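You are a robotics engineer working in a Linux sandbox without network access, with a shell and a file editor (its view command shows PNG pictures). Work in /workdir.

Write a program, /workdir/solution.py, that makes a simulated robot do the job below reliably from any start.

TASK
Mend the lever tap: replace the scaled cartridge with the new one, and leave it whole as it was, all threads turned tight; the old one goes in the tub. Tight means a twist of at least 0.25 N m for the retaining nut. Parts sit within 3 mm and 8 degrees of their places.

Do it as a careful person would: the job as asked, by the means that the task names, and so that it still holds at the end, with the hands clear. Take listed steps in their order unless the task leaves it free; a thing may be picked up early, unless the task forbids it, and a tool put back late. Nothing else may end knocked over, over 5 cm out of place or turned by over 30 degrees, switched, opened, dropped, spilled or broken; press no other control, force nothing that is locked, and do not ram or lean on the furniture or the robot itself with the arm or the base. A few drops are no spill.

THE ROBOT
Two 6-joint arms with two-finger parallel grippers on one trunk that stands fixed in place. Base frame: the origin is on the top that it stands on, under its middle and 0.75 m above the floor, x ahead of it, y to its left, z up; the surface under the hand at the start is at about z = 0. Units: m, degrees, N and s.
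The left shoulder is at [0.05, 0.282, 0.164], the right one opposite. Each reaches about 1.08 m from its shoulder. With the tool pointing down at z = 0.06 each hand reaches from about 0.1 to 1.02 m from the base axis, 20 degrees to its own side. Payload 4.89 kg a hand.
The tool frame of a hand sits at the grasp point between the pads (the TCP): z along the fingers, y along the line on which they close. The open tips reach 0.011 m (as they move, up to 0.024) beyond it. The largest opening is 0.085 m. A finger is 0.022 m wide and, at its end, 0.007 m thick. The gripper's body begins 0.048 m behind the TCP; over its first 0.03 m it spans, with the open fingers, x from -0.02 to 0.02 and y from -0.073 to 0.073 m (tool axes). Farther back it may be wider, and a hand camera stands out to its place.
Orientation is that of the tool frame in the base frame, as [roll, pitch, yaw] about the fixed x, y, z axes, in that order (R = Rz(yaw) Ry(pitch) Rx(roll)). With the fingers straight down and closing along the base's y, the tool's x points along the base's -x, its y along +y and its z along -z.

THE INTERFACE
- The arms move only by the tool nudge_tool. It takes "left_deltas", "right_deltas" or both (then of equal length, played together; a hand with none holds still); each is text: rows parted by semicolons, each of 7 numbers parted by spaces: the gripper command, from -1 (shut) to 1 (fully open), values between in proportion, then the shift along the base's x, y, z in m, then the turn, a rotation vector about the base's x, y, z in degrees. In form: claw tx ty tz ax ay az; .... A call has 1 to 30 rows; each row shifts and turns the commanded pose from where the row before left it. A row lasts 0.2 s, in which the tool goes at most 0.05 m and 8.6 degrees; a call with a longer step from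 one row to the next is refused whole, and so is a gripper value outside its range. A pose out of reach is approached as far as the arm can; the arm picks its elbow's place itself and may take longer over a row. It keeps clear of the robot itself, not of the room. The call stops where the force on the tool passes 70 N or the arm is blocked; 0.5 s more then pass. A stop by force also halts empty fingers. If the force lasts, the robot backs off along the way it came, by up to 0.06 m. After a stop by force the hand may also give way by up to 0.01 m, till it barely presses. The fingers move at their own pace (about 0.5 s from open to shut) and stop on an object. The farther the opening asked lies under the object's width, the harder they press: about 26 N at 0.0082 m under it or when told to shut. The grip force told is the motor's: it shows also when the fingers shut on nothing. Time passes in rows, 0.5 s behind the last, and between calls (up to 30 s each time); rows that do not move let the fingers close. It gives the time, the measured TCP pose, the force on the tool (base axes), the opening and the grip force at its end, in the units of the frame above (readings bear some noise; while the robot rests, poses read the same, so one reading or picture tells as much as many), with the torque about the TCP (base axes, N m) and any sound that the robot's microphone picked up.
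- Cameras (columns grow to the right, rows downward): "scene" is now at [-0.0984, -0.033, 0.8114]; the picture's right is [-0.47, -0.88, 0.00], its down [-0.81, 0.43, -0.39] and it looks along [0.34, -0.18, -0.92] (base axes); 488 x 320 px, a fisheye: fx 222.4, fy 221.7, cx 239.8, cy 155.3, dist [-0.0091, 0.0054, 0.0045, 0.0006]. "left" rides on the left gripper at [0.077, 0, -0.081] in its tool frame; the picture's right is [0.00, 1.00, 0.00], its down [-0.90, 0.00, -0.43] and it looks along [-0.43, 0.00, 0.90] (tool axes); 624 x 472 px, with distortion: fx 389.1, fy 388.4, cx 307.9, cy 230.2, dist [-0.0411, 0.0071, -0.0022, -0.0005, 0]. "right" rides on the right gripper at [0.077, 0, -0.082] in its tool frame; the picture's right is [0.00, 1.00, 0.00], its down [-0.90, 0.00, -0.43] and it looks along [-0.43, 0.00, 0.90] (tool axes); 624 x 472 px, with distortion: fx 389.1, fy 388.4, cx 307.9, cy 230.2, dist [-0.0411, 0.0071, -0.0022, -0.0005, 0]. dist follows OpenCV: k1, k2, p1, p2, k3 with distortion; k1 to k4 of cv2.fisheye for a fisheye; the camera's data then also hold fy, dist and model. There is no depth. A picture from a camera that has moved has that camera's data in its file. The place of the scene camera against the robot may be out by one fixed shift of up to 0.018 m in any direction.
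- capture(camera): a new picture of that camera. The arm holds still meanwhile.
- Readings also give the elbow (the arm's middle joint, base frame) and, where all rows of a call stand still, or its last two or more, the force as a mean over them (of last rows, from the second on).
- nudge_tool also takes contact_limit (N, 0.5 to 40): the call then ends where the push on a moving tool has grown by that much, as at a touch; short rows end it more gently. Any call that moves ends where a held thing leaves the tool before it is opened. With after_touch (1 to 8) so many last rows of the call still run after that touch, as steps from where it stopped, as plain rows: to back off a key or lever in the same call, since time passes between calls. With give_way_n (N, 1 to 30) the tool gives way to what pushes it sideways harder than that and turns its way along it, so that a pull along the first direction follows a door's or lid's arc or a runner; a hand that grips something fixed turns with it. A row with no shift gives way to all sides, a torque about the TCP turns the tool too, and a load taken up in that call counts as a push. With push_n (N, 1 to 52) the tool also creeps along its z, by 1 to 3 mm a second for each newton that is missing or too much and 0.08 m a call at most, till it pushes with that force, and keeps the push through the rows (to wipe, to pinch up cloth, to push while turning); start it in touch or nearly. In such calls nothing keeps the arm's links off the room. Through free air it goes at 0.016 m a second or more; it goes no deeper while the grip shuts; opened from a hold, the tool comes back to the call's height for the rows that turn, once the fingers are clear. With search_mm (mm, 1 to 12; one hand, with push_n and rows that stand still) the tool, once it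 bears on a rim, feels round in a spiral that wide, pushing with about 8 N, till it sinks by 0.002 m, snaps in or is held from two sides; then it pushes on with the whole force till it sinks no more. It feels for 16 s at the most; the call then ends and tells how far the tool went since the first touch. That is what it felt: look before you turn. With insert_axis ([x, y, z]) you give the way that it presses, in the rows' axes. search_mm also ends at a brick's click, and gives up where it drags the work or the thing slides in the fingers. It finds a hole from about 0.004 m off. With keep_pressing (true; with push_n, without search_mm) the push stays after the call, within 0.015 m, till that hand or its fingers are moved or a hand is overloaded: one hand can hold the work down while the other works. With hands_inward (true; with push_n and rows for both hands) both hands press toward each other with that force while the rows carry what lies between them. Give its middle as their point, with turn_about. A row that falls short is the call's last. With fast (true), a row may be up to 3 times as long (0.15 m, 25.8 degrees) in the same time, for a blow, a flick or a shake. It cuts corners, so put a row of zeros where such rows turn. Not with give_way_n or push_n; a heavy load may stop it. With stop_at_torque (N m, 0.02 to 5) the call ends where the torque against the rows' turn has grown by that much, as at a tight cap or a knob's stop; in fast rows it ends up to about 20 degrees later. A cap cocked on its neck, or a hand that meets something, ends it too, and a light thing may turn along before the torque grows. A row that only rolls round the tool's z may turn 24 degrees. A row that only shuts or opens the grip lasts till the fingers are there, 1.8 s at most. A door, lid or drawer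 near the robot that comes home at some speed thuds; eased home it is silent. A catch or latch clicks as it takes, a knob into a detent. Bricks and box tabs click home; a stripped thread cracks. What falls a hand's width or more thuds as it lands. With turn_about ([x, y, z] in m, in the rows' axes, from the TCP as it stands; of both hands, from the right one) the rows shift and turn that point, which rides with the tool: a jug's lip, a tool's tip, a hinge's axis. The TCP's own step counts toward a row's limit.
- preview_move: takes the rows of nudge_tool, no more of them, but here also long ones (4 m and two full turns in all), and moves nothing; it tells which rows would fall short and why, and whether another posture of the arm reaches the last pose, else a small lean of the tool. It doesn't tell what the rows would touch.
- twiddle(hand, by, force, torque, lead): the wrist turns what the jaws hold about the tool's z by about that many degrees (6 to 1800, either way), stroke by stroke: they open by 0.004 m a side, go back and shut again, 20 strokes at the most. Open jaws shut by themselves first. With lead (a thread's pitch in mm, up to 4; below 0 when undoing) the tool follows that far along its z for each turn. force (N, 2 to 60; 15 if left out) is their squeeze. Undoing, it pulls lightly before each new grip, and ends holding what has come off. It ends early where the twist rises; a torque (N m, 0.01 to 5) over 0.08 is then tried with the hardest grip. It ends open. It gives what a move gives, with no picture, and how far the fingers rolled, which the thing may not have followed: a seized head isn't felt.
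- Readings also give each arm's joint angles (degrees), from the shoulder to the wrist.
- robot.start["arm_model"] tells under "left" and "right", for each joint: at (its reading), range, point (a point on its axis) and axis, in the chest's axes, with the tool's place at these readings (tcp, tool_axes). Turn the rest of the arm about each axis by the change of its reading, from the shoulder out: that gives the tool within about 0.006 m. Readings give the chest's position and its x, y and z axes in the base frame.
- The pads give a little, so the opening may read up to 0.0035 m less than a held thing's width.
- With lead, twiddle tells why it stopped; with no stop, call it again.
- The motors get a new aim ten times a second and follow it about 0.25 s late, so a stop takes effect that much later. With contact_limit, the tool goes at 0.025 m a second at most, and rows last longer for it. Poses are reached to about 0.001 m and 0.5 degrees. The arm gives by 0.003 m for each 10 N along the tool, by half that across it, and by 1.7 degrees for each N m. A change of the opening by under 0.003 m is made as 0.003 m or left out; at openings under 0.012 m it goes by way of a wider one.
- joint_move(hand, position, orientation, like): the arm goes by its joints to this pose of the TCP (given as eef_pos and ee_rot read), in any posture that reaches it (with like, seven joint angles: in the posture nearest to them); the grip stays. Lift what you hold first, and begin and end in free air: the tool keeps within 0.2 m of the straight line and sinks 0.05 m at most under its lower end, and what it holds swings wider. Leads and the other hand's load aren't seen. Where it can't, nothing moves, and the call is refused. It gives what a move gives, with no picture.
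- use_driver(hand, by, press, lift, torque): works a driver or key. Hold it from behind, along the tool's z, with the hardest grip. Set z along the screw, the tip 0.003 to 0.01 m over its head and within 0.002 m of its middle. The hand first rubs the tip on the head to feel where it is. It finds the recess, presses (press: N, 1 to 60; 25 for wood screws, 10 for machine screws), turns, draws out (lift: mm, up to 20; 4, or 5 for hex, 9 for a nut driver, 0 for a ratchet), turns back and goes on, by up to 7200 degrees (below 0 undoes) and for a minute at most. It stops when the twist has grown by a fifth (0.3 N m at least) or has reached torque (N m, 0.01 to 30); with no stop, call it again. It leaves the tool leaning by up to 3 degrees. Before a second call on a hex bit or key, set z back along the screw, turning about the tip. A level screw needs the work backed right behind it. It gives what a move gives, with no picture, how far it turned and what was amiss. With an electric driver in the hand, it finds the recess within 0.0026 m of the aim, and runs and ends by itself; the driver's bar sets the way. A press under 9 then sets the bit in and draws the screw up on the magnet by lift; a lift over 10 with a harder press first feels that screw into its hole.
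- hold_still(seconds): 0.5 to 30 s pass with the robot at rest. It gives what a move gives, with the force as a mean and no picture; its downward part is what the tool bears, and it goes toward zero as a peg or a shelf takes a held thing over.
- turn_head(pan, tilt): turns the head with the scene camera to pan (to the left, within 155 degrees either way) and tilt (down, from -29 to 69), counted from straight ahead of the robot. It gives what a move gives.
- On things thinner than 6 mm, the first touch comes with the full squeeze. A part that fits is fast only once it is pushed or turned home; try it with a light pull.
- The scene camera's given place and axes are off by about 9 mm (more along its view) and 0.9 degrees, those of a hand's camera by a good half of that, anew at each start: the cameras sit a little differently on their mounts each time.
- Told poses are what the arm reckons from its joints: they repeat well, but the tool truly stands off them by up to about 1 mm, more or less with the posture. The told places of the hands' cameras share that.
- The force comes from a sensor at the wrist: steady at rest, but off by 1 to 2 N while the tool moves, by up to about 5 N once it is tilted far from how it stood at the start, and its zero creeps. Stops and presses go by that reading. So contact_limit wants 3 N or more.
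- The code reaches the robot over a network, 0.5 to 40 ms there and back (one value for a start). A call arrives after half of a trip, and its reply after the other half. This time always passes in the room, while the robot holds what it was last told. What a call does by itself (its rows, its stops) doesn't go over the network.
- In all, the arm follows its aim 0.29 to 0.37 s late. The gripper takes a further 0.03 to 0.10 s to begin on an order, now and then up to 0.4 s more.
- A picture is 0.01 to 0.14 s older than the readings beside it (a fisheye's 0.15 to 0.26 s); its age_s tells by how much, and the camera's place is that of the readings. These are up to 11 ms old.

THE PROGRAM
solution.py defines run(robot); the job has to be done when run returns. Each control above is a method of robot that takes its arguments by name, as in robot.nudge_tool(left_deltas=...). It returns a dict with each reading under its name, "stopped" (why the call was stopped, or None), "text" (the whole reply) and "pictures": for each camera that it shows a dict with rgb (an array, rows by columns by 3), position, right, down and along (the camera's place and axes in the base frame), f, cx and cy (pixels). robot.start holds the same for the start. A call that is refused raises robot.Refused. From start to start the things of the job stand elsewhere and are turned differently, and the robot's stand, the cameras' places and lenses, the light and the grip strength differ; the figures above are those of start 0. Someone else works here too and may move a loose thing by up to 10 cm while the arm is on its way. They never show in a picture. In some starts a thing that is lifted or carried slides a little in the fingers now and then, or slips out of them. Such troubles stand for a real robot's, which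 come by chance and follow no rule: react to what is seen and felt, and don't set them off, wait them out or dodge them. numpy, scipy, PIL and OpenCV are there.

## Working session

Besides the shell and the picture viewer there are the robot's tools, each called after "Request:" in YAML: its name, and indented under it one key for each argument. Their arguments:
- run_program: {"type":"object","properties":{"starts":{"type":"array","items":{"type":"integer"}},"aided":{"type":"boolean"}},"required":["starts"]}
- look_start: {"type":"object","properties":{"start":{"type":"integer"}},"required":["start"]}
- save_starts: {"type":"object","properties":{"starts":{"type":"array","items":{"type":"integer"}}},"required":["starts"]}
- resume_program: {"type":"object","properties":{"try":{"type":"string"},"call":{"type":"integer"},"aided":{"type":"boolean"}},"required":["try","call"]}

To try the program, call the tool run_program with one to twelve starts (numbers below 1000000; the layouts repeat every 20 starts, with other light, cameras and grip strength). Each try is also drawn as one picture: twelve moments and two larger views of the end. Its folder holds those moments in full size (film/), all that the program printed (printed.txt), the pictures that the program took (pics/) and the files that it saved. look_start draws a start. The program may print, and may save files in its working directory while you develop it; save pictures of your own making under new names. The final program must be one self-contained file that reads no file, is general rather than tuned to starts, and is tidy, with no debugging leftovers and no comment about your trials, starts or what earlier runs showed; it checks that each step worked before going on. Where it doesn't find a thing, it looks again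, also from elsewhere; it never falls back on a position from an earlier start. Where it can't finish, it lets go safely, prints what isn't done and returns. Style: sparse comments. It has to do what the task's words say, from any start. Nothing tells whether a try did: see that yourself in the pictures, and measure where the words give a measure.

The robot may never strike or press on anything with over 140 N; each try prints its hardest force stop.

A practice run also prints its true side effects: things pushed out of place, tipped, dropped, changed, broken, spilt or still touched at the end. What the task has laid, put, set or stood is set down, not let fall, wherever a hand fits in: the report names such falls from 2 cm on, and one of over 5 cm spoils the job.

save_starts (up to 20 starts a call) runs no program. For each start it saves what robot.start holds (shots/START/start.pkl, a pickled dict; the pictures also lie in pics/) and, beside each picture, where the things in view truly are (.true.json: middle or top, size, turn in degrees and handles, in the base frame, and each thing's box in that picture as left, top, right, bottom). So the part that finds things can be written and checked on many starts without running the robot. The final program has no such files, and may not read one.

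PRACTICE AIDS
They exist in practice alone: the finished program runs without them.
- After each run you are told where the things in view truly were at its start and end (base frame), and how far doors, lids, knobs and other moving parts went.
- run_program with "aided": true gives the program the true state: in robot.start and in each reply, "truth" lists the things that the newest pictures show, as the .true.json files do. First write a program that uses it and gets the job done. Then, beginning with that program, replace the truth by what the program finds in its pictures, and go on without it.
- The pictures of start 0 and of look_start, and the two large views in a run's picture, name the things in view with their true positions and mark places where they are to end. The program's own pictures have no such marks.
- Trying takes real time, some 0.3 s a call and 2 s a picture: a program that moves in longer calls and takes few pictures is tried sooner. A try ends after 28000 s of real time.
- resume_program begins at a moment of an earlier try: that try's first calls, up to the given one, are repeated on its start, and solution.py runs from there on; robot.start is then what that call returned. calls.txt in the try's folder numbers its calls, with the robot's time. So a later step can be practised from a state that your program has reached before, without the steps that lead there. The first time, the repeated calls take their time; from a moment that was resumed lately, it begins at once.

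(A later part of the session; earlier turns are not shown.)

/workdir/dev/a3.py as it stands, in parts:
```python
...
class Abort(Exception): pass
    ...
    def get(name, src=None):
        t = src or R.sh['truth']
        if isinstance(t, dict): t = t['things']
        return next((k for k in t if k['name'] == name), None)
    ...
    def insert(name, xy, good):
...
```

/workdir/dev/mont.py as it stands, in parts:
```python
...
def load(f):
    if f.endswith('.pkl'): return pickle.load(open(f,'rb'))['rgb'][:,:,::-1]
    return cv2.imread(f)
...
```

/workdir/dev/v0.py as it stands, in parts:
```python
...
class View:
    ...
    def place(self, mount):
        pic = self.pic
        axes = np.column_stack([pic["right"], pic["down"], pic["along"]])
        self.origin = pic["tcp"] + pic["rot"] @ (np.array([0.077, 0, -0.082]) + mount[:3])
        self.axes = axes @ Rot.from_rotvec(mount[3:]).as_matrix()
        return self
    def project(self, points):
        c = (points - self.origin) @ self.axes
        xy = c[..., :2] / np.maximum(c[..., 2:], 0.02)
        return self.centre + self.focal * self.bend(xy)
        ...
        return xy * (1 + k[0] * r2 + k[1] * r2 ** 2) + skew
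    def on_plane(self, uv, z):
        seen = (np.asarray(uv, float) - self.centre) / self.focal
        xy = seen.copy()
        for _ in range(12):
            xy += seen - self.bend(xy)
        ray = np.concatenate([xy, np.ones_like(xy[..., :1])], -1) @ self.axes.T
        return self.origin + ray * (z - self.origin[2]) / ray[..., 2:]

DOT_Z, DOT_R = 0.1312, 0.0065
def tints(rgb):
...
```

View /workdir/v/a.png

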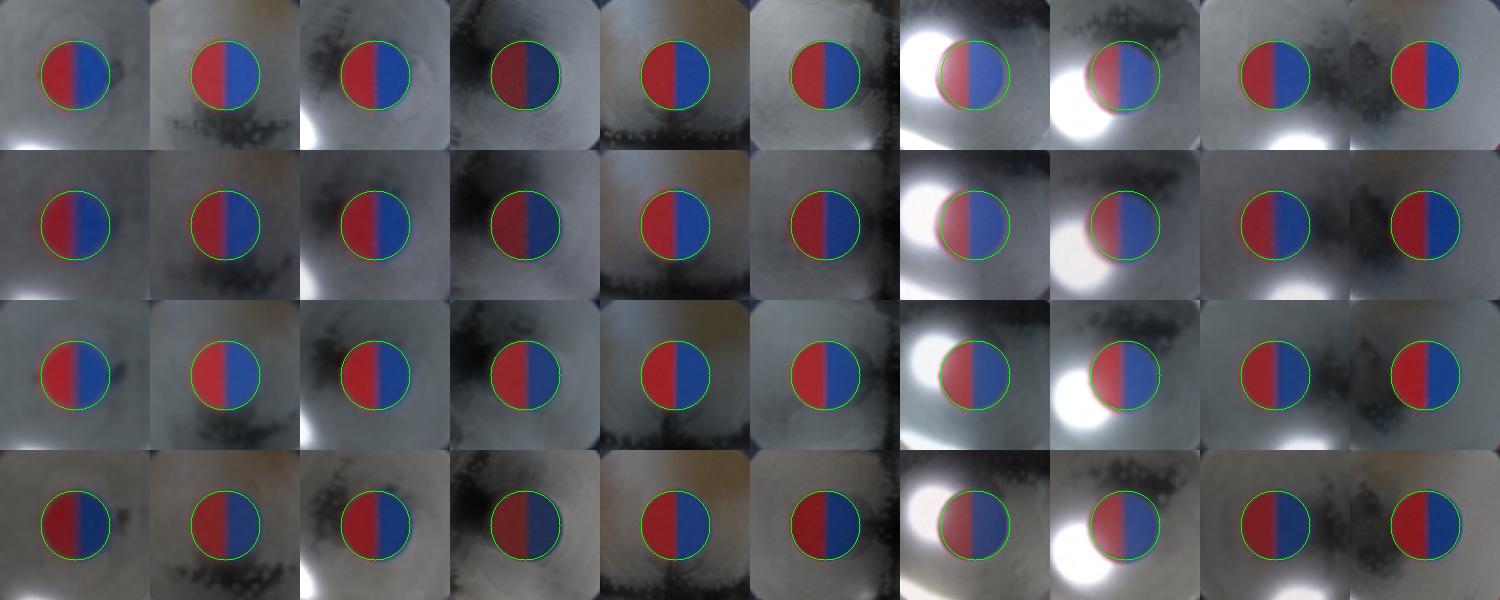

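```bash
cd /workdir; python3 - <<'E'
s=open('dev/v0.py').read()
s=s[:s.index('DOT_Z, DOT_R')]
s=s.replace('''    def on_plane(''','''    def sample(self, image, points):
        uv = self.project(points).astype(np.float32)
        out = cv2.remap(image, uv.reshape(-1, uv.shape[-2], 2), None, cv2.INTER_LINEAR)
        return out.reshape(uv.shape[:-1] + image.shape[2:])
    def on_plane(''')
s+='''
DOT_Z, DOT_R = 0.1315, 0.007
def tints(rgb):
    r, g, b = np.moveaxis(rgb, -1, 0)
    top = rgb.max(-1) + 12
    return (r - np.maximum(g, b)) / top, (b - np.maximum(r, g)) / top

def grid(reach, step):
    s = np.arange(-round(reach / step), round(reach / step) + 1) * step
    return np.stack([*np.meshgrid(s, s, indexing="ij"), np.zeros((len(s), len(s)))], -1)

def fit_dot(view, middle, heading):
    cells = grid(0.0105, 0.00035)
    rgb = view.sample(view.rgb, middle + cells).reshape(-1, 3)
    tint = rgb[:, 0] - rgb[:, 2]
    cells = cells.reshape(-1, 3)[:, :2]
    soft = 0.7 * np.linalg.norm(middle - view.origin) / view.focal[0]
    def fit(x):
        d = cells - x[:2]
        inside = 0.5 + 0.5 * np.tanh((DOT_R - np.hypot(*d.T)) / soft)
        left = 0.5 + 0.5 * np.tanh(d @ [-math.sin(x[2]), math.cos(x[2])] / soft)
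        basis = np.column_stack([inside * left, inside * (1 - left), 1 - inside])
        levels = np.linalg.lstsq(basis, tint, rcond=None)[0]
        return basis @ levels - tint, levels
    x = least_squares(lambda x: fit(x)[0], [0, 0, math.radians(heading)], x_scale=[0.001, 0.001, 0.1], diff_step=None, max_nfev=25).x
    miss, (red, blue, _) = fit(x)
    return middle + [x[0], x[1], 0], math.degrees(x[2]), (1 - miss.var() / tint.var()) * (red > 15 and blue < -15)

def find_dot(view, z=DOT_Z):
    red, blue = tints(cv2.GaussianBlur(view.rgb, (0, 0), 0.6))
    _, _, stats, spots = cv2.connectedComponentsWithStats((red > 0.25).astype(np.uint8))
    best = (None, 0, 0)
    cells = grid(0.011, 0.0005)
    for area, spot in zip(stats[1:, 4], spots[1:]):
        p = view.on_plane(spot, z)
        size = area * (np.linalg.norm(p - view.origin) / view.focal[0]) ** 2
        other = cells[view.sample(blue, p + cells) > 0.25]
        if not 25e-6 < size < 250e-6 or len(other) < 80:
            continue
        across = -np.median(other, axis=0)
        found = fit_dot(view, p - across / 2, math.degrees(math.atan2(-across[0], across[1])))
        best = max(best, found, key=lambda f: f[2])
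    return best

def calibrate(views, pixels, guess, zprior=0.0007):
    def err(x):
        e = [v.place(x[:6]).project(x[6:]) - uv for v, uv in zip(views, pixels)]
        return np.concatenate([np.ravel(e) / 0.4, x[:3] / 0.004, x[3:6] / 0.008, [(x[8] - DOT_Z) / zprior]])
    s = least_squares(err, np.r_[np.zeros(6), guess], x_scale=0.001)
    return s.x[:6], s.x[6:], np.sqrt((err(s.x)[:2 * len(views)] ** 2).mean()) * 0.4
'''
open('dev/v0.py','w').write(s)
E
cat > dev/t0.py <<'E'
import sys; sys.path.insert(0,'dev')
from v0 import *
import pickle,glob,time
np.set_printoptions(precision=1,suppress=True,linewidth=200)
M={}
for d in sorted(glob.glob('runs/01[345]_start*')):
    fs=sorted(glob.glob(d+'/0*.pkl'))[:12]
    P=[pickle.load(open(f,'rb')) for f in fs]
    t=P[0]['truth']; t=t['things'] if isinstance(t,dict) else t
    tap=np.array([k for k in t if k['name']=='shroud'][0]['centre'][:2])
    V=[View(p) for p in P]; t0=time.time(); D=[find_dot(v) for v in V]; t0=time.time()-t0
    px=[v.project(x[0]) for v,x in zip(V,D)]
    m,c,rms=calibrate(V[:11],px[:11],D[1][0],1)
    z=c[2]
    m,c,rms=calibrate(V[:11],px[:11],D[1][0])
    V=[View(p,m) for p in P]; D=[find_dot(v,c[2]) for v in V]
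    M[d]=m
    print(d[5:],'m',m[:3]*1000,np.degrees(m[3:]),'c',(c-np.r_[tap,0])*1000,'%.1f rms %.2f'%(z*1000,rms),'q %.2f'%min(x[2] for x in D),'hd',np.array([x[1] for x in D])[[0,1,3,4,5,6,10,11]],'%.2f'%t0)
pickle.dump(M,open('dev/mounts.pkl','wb'))
E
python3 dev/t0.py
```

```text
013_start1 m [-1.2  1.6  0.1] [-0.5  0.2  0.3] c [ -0.6  -0.2 131.7] 132.9 rms 0.23 q 0.94 hd [-0.4 -0.5 -0.1 -0.1 -0.4  0.  -0.5  0.1] 0.32
013_start3 m [-6.2 -2.4  5.3] [-0.2 -0.5 -0. ] c [ -0.2   0.4 131.7] 132.5 rms 0.16 q 0.90 hd [ 0.2  0.3 -0.1  0.4 -0.   0.7  0.1 -0.2] 0.33
014_start17 m [ 0.5 -0.8 -6.8] [-0.1  0.2 -0.1] c [ -0.3   0.3 132.1] 135.1 rms 0.34 q 0.92 hd [-0.3  0.1 -0.1  0.3 -0.   0.3  0.   0.1] 0.30
014_start5 m [ 2.8 -3.3 -1.9] [-0.3 -0.1  0.4] c [ -0.2  -0.3 131.7] 132.9 rms 0.32 q 0.92 hd [-0.2 -0.2 -0.2 -0.3 -0.5 -0.3 -0.4 -0.1] 0.30
014_start7 m [ 0.8 -2.3 -2.8] [-0.4 -0.3  0.3] c [ -0.2  -0.  131.7] 132.4 rms 0.22 q 0.94 hd [ 0.1 -0.  -0.  -0.1  0.4  0.2 -0.3 -0.1] 0.29
014_start9 m [-3.3 -0.8 -2.1] [-0.  -0.2 -1. ] c [  0.4   0.7 131.6] 132.1 rms 0.36 q 0.95 hd [-0.1 -1.2  0.1  0.1 -0.7 -0.1 -0.4  0.4] 0.29
015_start11 m [-2.3  1.8  4. ] [-0.1 -0.5 -0.1] c [ -0.   -0.2 131.6] 131.9 rms 0.31 q 0.94 hd [-0.  -0.2  0.  -0.5 -0.   0.1 -0.1 -0.1] 0.31
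015_start13 m [0.5 1.5 5. ] [-0.3  0.1  0.6] c [ -0.1   0.1 132.1] 135.0 rms 0.33 q 0.92 hd [ 0.4 -0.  -0.2 -0.1 -0.2 -0.4 -0.4  0.3] 0.29
015_start15 m [ 6.   2.9 -5.1] [-0.2 -0.   0. ] c [  0.2   0.1 131.2] 129.6 rms 0.26 q 0.95 hd [-0.2 -0.1 -0.1 -0.7  0.3  0.3 -0.3 -0.5] 0.30
015_start17 m [ 1.9 -0.9 -7.6] [-0.3  0.2 -0.2] c [ -0.3   0.4 131.7] 132.9 rms 0.32 q 0.92 hd [-0.1 -0.6 -0.  -0.  -0.2  0.1 -0.2 -0.1] 0.30
015_start25 m [-7.1 -2.8  1.5] [-0.4 -0.2  0.7] c [  0.3   0.9 132.1] 134.8 rms 0.47 q 0.94 hd [ 0.2  0.3 -0.1  0.3 -0.  -0.1  0.3  0.1] 0.29
015_start4 m [-4.2 -2.2  4.3] [ 0.2 -0.2 -0.2] c [ -0.1   0.4 131.5] 131.3 rms 0.26 q 0.94 hd [-0.5 -0.5 -0.2 -0.3 -0.3 -0.2 -0.4 -0.1] 0.30
015_start6 m [-1.9 -0.6 -0.4] [0.1 0.1 0.1] c [  0.1   0.4 132.1] 134.8 rms 0.51 q 0.94 hd [ 0.2 -0.2 -0.   0.3 -0.2  0.2  0.1  0.2] 0.31
015_start8 m [-7.5 -3.6 12.1] [-0.   0.1  0.2] c [  0.8  -0.1 131.6] 132.0 rms 0.33 q 0.91 hd [ 0.2  0.4  0.   0.1 -0.2  0.3 -0.2  0.1] 0.35
```

```bash
cd /workdir; sed -i 's/DOT_Z, DOT_R = 0.1315/DOT_Z, DOT_R = 0.1325/' dev/v0.py; python3 dev/t0.py >/dev/null; cat > dev/data.py <<'E'
import pickle,glob,math,numpy as np
def things(p):
    t=p['truth']; t=t['things'] if isinstance(t,dict) else t
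    return {k['name']:k for k in t or []}
H={'tap lever':0.030,'shroud':0.030,'retaining nut':0.023,'thrust ring':0.005,'new cartridge':0.072,'scaled cartridge':0.072}
def foot(t):
    c=np.array(t['centre']); a=math.radians(t['yaw']-90)
    k={'tap lever':0.0305,'new cartridge':0.0018,'scaled cartridge':0.0018}.get(t['name'],0)
    c[:2]-=k*np.array([math.cos(a),math.sin(a)])
    c[2]=(c[2]-H[t['name']]/2+t['foot_top_z'][0]+t['foot_top_z'][1]-H[t['name']])/3
    return c
def pics(pattern,runs='runs/01[345]_start*'):
    M=pickle.load(open('dev/mounts.pkl','rb'))
    for d in sorted(glob.glob(runs)):
        for f in sorted(glob.glob(f'{d}/[0-9]*_{pattern}.pkl')):
            yield f,pickle.load(open(f,'rb')),M[d]
E
cat > dev/t2.py <<'E'
import sys; sys.path.insert(0,'dev')
from v0 import *
from data import *
def hough(name,pats,zr,rr,back):
    zs=np.arange(*zr,0.00025); rs=np.arange(*rr,0.00025); acc=np.zeros((len(zs),len(rs))); n=0
    for pat in pats:
      for f,p,m in pics(pat):
        t=things(p).get(name or 'lever tap')
        if not t or t['tilt']>1: continue
        if name: c=foot(t)
        else: c=np.r_[np.array(things(pickle.load(open(f.rsplit('/',1)[0]+'/001_over.pkl','rb')))['shroud']['centre'][:2]),0]
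        v=View(p,m); im=cv2.GaussianBlur(v.rgb,(0,0),0.7)
        g=np.concatenate([cv2.Sobel(im,5,1,0),cv2.Sobel(im,5,0,1)],-1)/8
        a0=math.atan2(*(v.origin-c)[1::-1]); a=a0+np.radians(np.linspace(-180,180,48,endpoint=False) if back else np.linspace(-70,70,30))
        Z,R,A=np.meshgrid(zs,rs,a,indexing='ij')
        P=c+np.stack([R*np.cos(A),R*np.sin(A),Z],-1); T=np.stack([-np.sin(A),np.cos(A),0*A],-1)
        P=P.reshape(-1,len(a),3); T=T.reshape(P.shape)
        tt=v.project(P+T*1e-4)-v.project(P); tt/=np.linalg.norm(tt,axis=-1,keepdims=True)
        gx=v.sample(g[...,:3].copy(),P); gy=v.sample(g[...,3:].copy(),P)
        nrm=np.linalg.norm(-gx*tt[...,1:]+gy*tt[...,:1],axis=-1); tan=np.linalg.norm(gx*tt[...,:1]+gy*tt[...,1:],axis=-1)
        e=np.maximum(nrm-1.5*tan,0); acc+=(e/(e+6)).mean(-1).reshape(acc.shape); n+=1
    acc/=n
    from scipy.ndimage import maximum_filter
    pk=np.argwhere((acc==maximum_filter(acc,7)))
    pk=sorted(pk,key=lambda k:-acc[tuple(k)])[:7]
    print(name,'full' if back else 'front',n,[(round(rs[j]*1000,2),round(zs[i]*1000,2),round(acc[i,j],2)) for i,j in pk])
for back in (1,0):
    hough('shroud',['setshroud','hovershroud'],(-.003,.034),(.005,.032),back)
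    hough('retaining nut',['setretainingnut','hoverretainingnut'],(-.003,.027),(.008,.029),back)
    hough('thrust ring',['setthrustring','hoverthrustring'],(-.003,.009),(.008,.023),back)
    hough('new cartridge',['hovernewcartridge','hover2newcartridge'],(-.003,.076),(.003,.021),back)
    hough('tap lever',['settaplever','hovertaplever'],(-.003,.028),(.005,.027),back)
    hough(None,['empty'],(.072,.096),(.012,.033),back)
E
python3 dev/t2.py 2>&1 | sed 's/np.float64//g; s/(\([-0-9.]*\))/\1/g'
```

```text
shroud full 36 [(9.0, 30.75, 0.65), (28.5, 31.5, 0.59), (22.75, 10.25, 0.21), (21.5, 12.25, 0.19), (24.25, 19.75, 0.15), (15.25, -3.0, 0.14), (19.5, 0.75, 0.14)]
retaining nut full 36 [(12.75, 23.5, 0.65), (25.25, 24.0, 0.63), (26.25, 3.0, 0.31), (22.0, 9.25, 0.26), (20.5, 11.25, 0.25), (20.75, 5.75, 0.23), (28.75, -0.75, 0.23)]
thrust ring full 35 [(20.25, 5.25, 0.8), (12.75, 4.5, 0.71), (17.75, -3.0, 0.42)]
new cartridge full 24 [(5.0, 71.75, 0.56), (4.0, 73.75, 0.55), (5.25, 53.5, 0.47), (17.0, 45.75, 0.45), (18.0, 4.5, 0.4), (17.5, 13.75, 0.37), (12.0, 51.25, 0.36)]
tap lever full 36 [(7.0, 23.75, 0.67), (20.5, 22.5, 0.57), (23.0, 18.25, 0.46), (14.75, 10.75, 0.24), (19.5, 3.75, 0.21), (12.5, 14.5, 0.21), (22.75, -0.5, 0.18)]
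None full 24 [(21.75, 92.5, 0.56), (28.75, 81.5, 0.54), (18.0, 90.5, 0.45), (18.75, 93.5, 0.43), (17.75, 81.25, 0.43), (22.25, 82.75, 0.43), (21.75, 79.25, 0.39)]
shroud front 36 [(9.0, 31.0, 0.69), (29.25, 33.75, 0.62), (29.0, 27.75, 0.51), (28.0, 24.75, 0.51), (24.5, 14.75, 0.37), (23.0, 10.75, 0.36), (24.5, 20.5, 0.33)]
retaining nut front 36 [(13.25, 24.75, 0.7), (25.75, 26.5, 0.56), (25.75, 25.25, 0.55), (25.25, 23.5, 0.54), (25.5, 0.25, 0.49), (25.25, 18.5, 0.47), (21.25, 7.25, 0.38)]
thrust ring front 35 [(12.75, 5.0, 0.83), (20.5, 5.75, 0.76), (22.0, -2.25, 0.26)]
new cartridge front 24 [(17.75, 3.5, 0.75), (5.0, 52.75, 0.74), (16.75, 10.75, 0.71), (16.5, 9.75, 0.71), (12.25, 52.0, 0.53), (17.25, 46.25, 0.52), (3.5, 72.75, 0.47)]
tap lever front 36 [(6.75, 23.25, 0.6), (21.25, 25.5, 0.45), (18.25, 18.5, 0.36), (13.25, 7.0, 0.33), (12.0, 4.0, 0.32), (16.0, 13.25, 0.32), (15.25, 21.0, 0.27)]
None front 24 [(21.75, 79.5, 0.55), (22.0, 93.5, 0.53), (29.0, 83.25, 0.49), (17.75, 81.5, 0.48), (18.0, 90.75, 0.48), (18.0, 86.5, 0.47), (28.5, 76.25, 0.47)]
```

```bash
cd /workdir; sed -i 's/DOT_Z, DOT_R = 0.1325/DOT_Z, DOT_R = 0.132/' dev/v0.py; python3 dev/t0.py >/dev/null; python3 - <<'E'
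s=open('dev/t2.py').read()
s=s[:s.index('for back in (1,0)')]
s=s.replace("a=a0+np.radians(np.linspace(-180,180,48,endpoint=False) if back else np.linspace(-70,70,30))","a=a0+np.radians(np.linspace(*back,36))").replace("'full' if back else 'front'","pats[0][:5],back").replace("[:7]","[:5]")
s+='''
for pats in (['set%s','hover%s'],['lifted%s','carried%s']):
  for arc in ((-180,170),(80,280),(-80,80)):
    hough('shroud',[p%'shroud' for p in pats],(-.003,.034),(.025,.032),arc)
  for arc in ((-180,170),(80,280),(-80,80)):
    hough('retaining nut',[p%'retainingnut' for p in pats],(-.003,.027),(.022,.029),arc)
hough('new cartridge',['liftednewcartridge','abovenewcartridge'],(-.003,.076),(.003,.021),(-80,80))
hough('new cartridge',['hovernewcartridge'],(-.003,.076),(.003,.021),(80,280))
hough('scaled cartridge',['liftedscaledcartridge','carriedscaledcartridge'],(-.003,.076),(.003,.021),(-80,80))
'''
open('dev/t2b.py','w').write(s)
E
python3 dev/t2b.py 2>&1 | sed 's/np.float64//g; s/(\([-0-9.]*\))/\1/g'; python3 - <<'E'
import sys; sys.path.insert(0,'dev')
from v0 import *
from data import *
f,p,m=next(pics('over'))
T=things(p); print(T['lever tap'],T['tub'],T['lever tap kit board'])
ims=[]
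for f,p,m in list(pics('over','runs/015_start1[15]'))+list(pics('empty','runs/015_start11')):
    c=np.r_[np.array(things(pickle.load(open(f.rsplit('/',1)[0]+'/001_over.pkl','rb')))['shroud']['centre'][:2]),0.015]
    v=View(p,m); im=v.sample(v.rgb,c-grid(.095,.0005))[:,:,::-1]
    im=(255*(im/255)**.6).astype('u1').copy()
    for k in range(0,381,20): cv2.line(im,(k+10,0),(k+10,6),(0,255,255)); cv2.line(im,(0,k+10),(6,k+10),(0,255,255))
    cv2.drawMarker(im,(190,190),(0,255,0)); ims.append(im)
cv2.imwrite('v/a.png',np.hstack(ims))
E
```

```text
shroud setsh (-180, 170) 36 [(28.5, 31.25, 0.59), (28.75, 2.0, 0.13), (29.25, -1.5, 0.13), (25.0, 7.25, 0.11), (29.5, 13.5, 0.1)]
shroud setsh (80, 280) 36 [(29.0, 30.5, 0.62), (29.75, -2.25, 0.1), (25.0, 5.5, 0.1), (26.0, 5.25, 0.1), (28.0, 0.5, 0.1)]
shroud setsh (-80, 80) 36 [(29.0, 32.5, 0.63), (29.0, 27.25, 0.53), (29.25, 3.75, 0.21), (29.0, 2.5, 0.21), (29.0, -2.75, 0.17)]
retaining nut setre (-180, 170) 36 [(25.5, 23.25, 0.63), (26.0, 1.75, 0.31), (25.25, -1.25, 0.28), (22.0, 9.0, 0.26), (29.0, -0.75, 0.23)]
retaining nut setre (80, 280) 36 [(25.5, 23.25, 0.69), (26.5, 2.75, 0.19), (28.5, 0.0, 0.18), (28.75, -1.25, 0.18), (22.0, 8.75, 0.17)]
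retaining nut setre (-80, 80) 36 [(25.75, 24.75, 0.56), (25.75, 0.75, 0.48), (25.25, 18.0, 0.48), (29.0, -0.75, 0.29)]
shroud lifte (-180, 170) 36 [(28.5, 30.75, 0.54), (25.0, 33.75, 0.3), (27.5, 26.5, 0.29), (31.75, 34.0, 0.28), (31.75, 28.25, 0.27)]
shroud lifte (80, 280) 36 [(28.25, 31.0, 0.46), (30.25, -2.25, 0.2), (25.0, 3.25, 0.18), (29.5, 11.75, 0.13), (30.0, 26.25, 0.12)]
shroud lifte (-80, 80) 36 [(28.75, 30.75, 0.63), (29.0, 0.5, 0.33), (31.75, 7.5, 0.22), (25.0, 34.0, 0.22), (29.0, 19.25, 0.22)]
retaining nut lifte (-180, 170) 36 [(25.25, 23.75, 0.56), (24.75, -0.75, 0.34), (22.25, 14.5, 0.31), (29.0, 20.25, 0.3), (28.5, 8.75, 0.23)]
retaining nut lifte (80, 280) 36 [(25.0, 24.0, 0.58), (22.0, 2.25, 0.25), (26.0, -2.25, 0.25), (24.5, -0.5, 0.24), (26.0, 11.0, 0.22)]
retaining nut lifte (-80, 80) 36 [(25.25, 23.5, 0.54), (25.0, 21.5, 0.54), (25.75, 1.75, 0.48), (27.75, 26.5, 0.41), (29.0, 9.5, 0.3)]
new cartridge lifte (-80, 80) 22 [(17.75, 2.5, 0.75), (17.0, 11.5, 0.74), (17.25, 45.0, 0.54), (3.25, 49.5, 0.5), (7.0, -3.0, 0.38)]
new cartridge hover (80, 280) 12 [(5.0, 71.0, 0.83), (5.0, 57.25, 0.4), (17.5, 44.0, 0.38), (5.25, 62.75, 0.29), (5.25, 61.5, 0.29)]
scaled cartridge lifte (-80, 80) 25 [(17.25, 1.5, 0.52), (17.75, 13.25, 0.52), (17.5, 45.75, 0.48), (7.25, 46.0, 0.44), (13.0, 56.0, 0.39)]
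{'name': 'lever tap', 'centre': [0.235, 0.02, 0.048], 'size': [0.14, 0.159, 0.086], 'yaw': -90.0, 'tilt': 0, 'foot_top_z': [0.005, 0.091]} {'name': 'tub', 'centre': [0.22, -0.145, 0.02], 'size': [0.12, 0.09, 0.03], 'yaw': -90.0, 'tilt': 0, 'foot_top_z': [0.005, 0.035]} {'name': 'lever tap kit board', 'centre': [0.285, 0.02, 0.003], 'size': [0.58, 0.25, 0.005], 'yaw': -90.0, 'tilt': 0, 'foot_top_z': [0.0, 0.005]}
```

View /workdir/v/a.png

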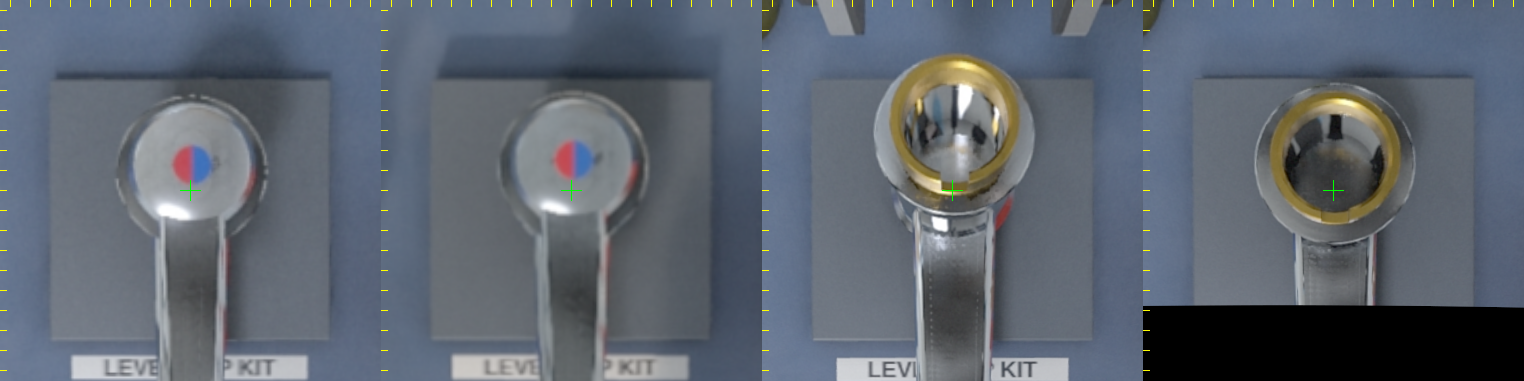

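```bash
cd /workdir && ls -la . dev && cat dev/base.py && cat mk.sh
```

```text
.:
total 56
drwxr-xr-x  9 agent agent  4096 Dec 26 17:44 .
drwxr-xr-x 22 root  root   4096 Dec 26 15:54 ..
drwxr-xr-x  2 agent agent  4096 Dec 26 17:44 __pycache__
drwxr-xr-x  2 agent agent  4096 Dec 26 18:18 dev
-rwxr-xr-x  1 agent agent    79 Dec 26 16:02 mk.sh
drwxr-xr-x  2 agent agent  4096 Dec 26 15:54 pics
drwxr-xr-x 30 agent agent  4096 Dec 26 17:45 runs
drwxr-xr-x 22 agent agent  4096 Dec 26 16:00 shots
-rw-r--r--  1 agent agent 14365 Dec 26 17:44 solution.py
drwxr-xr-x  3 agent agent  4096 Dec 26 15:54 start0
drwxr-xr-x  2 agent agent  4096 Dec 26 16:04 v

dev:
total 124
drwxr-xr-x 2 agent agent 4096 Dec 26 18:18 .
drwxr-xr-x 9 agent agent 4096 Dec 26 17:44 ..
-rw-r--r-- 1 agent agent 7375 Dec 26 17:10 a1.py
-rw-r--r-- 1 agent agent 8172 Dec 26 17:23 a2.py
-rw-r--r-- 1 agent agent 9820 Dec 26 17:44 a3.py
-rw-r--r-- 1 agent agent 4545 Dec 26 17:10 base.py
-rw-r--r-- 1 agent agent  836 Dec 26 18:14 data.py
-rw-r--r-- 1 agent agent  914 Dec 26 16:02 e1.py
-rw-r--r-- 1 agent agent  614 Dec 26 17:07 e10.py
-rw-r--r-- 1 agent agent  594 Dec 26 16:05 e2.py
-rw-r--r-- 1 agent agent  748 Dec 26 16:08 e3.py
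-rw-r--r-- 1 agent agent  218 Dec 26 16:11 e4.py
-rw-r--r-- 1 agent agent  817 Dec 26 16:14 e5.py
-rw-r--r-- 1 agent agent  292 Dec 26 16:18 e6.py
-rw-r--r-- 1 agent agent  673 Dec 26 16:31 e7.py
-rw-r--r-- 1 agent agent 1403 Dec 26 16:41 e8.py
-rw-r--r-- 1 agent agent 1218 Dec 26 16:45 e9.py
-rwxr-xr-x 1 agent agent  131 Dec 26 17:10 lg.sh
-rw-r--r-- 1 agent agent 1192 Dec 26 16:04 mont.py
-rw-r--r-- 1 agent agent 1472 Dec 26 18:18 mounts.pkl
-rw-r--r-- 1 agent agent  976 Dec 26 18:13 t0.py
-rw-r--r-- 1 agent agent 1298 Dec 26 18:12 t1.py
-rw-r--r-- 1 agent agent 2134 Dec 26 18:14 t2.py
-rw-r--r-- 1 agent agent 2150 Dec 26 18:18 t2b.py
-rw-r--r-- 1 agent agent 4568 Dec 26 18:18 v0.py
import math, json, pickle, time
T0 = time.time()
import cv2
import numpy as np
from scipy.spatial.transform import Rotation as Rot

DOWN = np.diag([-1.0, 1.0, -1.0])

def rz(d):
    return Rot.from_euler("z", d, degrees=True).as_matrix()
def ry(d):
    return Rot.from_euler("y", d, degrees=True).as_matrix()
def rx(d):
    return Rot.from_euler("x", d, degrees=True).as_matrix()

def tool(yaw=0.0, lean=0.0):
    "lean > 0 tips the fingers away from the camera's side"
    return rz(yaw) @ ry(-lean) @ DOWN

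class Arm:
    def __init__(self, robot, side, shared):
        self.robot, self.side, self.sh = robot, side, shared
        self.claw = 1.0 if self.gap > 0.08 else -1.0
    @property
    def r(self): return self.sh['r']
    @property
    def pos(self): return np.array(self.r[self.side + "_eef_pos"])
    @property
    def rot(self): return Rot.from_euler("xyz", self.r[self.side + "_ee_rot"], degrees=True).as_matrix()
    @property
    def yaw(self):
        m = self.rot @ DOWN
        return math.degrees(math.atan2(m[1,0], m[0,0]))
    @property
    def gap(self): return self.r[self.side + "_finger_gap"]
    @property
    def force(self): return np.array(self.r[self.side + "_wrist_force"])
    @property
    def torque(self): return np.array(self.r[self.side + "_ft_torque"])
    def log(self, tag):
        r = self.r; s = self.side
        extra = [l for l in r['text'].split('\n') if not l.startswith(('left_', 'right_', 'chest', 'head', 't:', 'left joints', 'right joints', 'truth', 'stops so far'))]
        f = lambda v, k=1, d=1: ' '.join(f'{x*k:.{d}f}' for x in v)
        z = self.rot[:, 2]
        with open('log.txt', 'a') as o:
            o.write(f"{s[0]} {tag} w={time.time()-T0:.0f} t={r['t']} p={f(r[s+'_eef_pos'],1000)} yaw={self.yaw:.1f} z={f(z[:2],57.3)} F={f(r[s+'_wrist_force'])} T={f(r[s+'_ft_torque'],1,2)} gap={r[s+'_finger_gap']*1000:.1f} gf={r[s+'_finger_force']} {[(e[:400] if not e.startswith('stopped in row') else 'STOP ' + e[30:62]) for e in extra] or chr(32)}\n")
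    def truth(self, names=('cartridge','shroud','lever','nut','washer','ring','tub')):
        with open('log.txt', 'a') as o:
            t = self.sh.get('truth') or []
            if isinstance(t, dict): t = t.get('things', t)
            for k in t:
                if any(n in k['name'] for n in names) and 'board' not in k['name']:
                    o.write('   ' + json.dumps({a: b for a, b in k.items() if a != 'box'}).replace('"','') + '\n')
    def rows(self, rows, tag='', **kw):
        txt = "; ".join(" ".join(f"{v:.6f}" for v in row) for row in rows)
        self.sh['r'] = self.robot.nudge_tool(**{self.side + "_deltas": txt}, **kw)
        self.log(tag)
        return self.r
    def shift(self, d=(0,0,0), turn=(0,0,0), step=0.04, astep=8.0, tag='shift', still=0, **kw):
        d = np.array(d, float); turn = np.array(turn, float)
        n = max(1, math.ceil(np.linalg.norm(d) / step - 1e-9), math.ceil(np.linalg.norm(turn) / astep - 1e-9))
        row = [self.claw, *(d / n), *(turn / n)]
        rows = [row] * n + [[self.claw, 0,0,0,0,0,0]] * still
        while rows:
            r = self.rows(rows[:30], tag, **kw)
            rows = rows[30:]
            if r['stopped']: break
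        return r
    def goto(self, p, R=None, tag='goto', **kw):
        turn = (0,0,0) if R is None else Rot.from_matrix(R @ self.rot.T).as_rotvec(degrees=True)
        return self.shift(np.array(p) - self.pos, turn, tag=tag, **kw)
    def grip(self, gap, tag='grip'):
        self.claw = float(np.clip(gap / 0.085 * 2 - 1, -1, 1))
        return self.rows([[self.claw,0,0,0,0,0,0]], tag)
    def call(self, name, **kw):
        self.sh['r'] = getattr(self.robot, name)(**kw)
        self.log(name)
        return self.r
    def snap(self, name=None, cam=None):
        cam = cam or self.side
        r = self.robot.capture(camera=cam)
        p = r['pictures'][cam]
        self.sh['truth'] = r.get('truth')
        if name:
            pickle.dump(dict(p, tcp=self.pos, rot=self.rot, truth=r.get('truth')), open(name + '.pkl', 'wb'))
        return p
    def look(self, target, yaw, elev, dist, name=None):
        "camera looks at target along heading yaw, elev degrees below the level"
        R = tool(yaw, 64.5 - elev)
        along = R @ np.array([-0.43, 0, 0.903])
        p = np.array(target) - dist * along - R @ np.array([0.077, 0, -0.081])
        self.goto(p, R, tag='look')
        return self.snap(name)

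def arms(robot):
    sh = {'r': robot.start}
    return Arm(robot, 'left', sh), Arm(robot, 'right', sh)
#!/bin/bash
cat /workdir/dev/base.py /workdir/dev/$1.py > /workdir/solution.py
```

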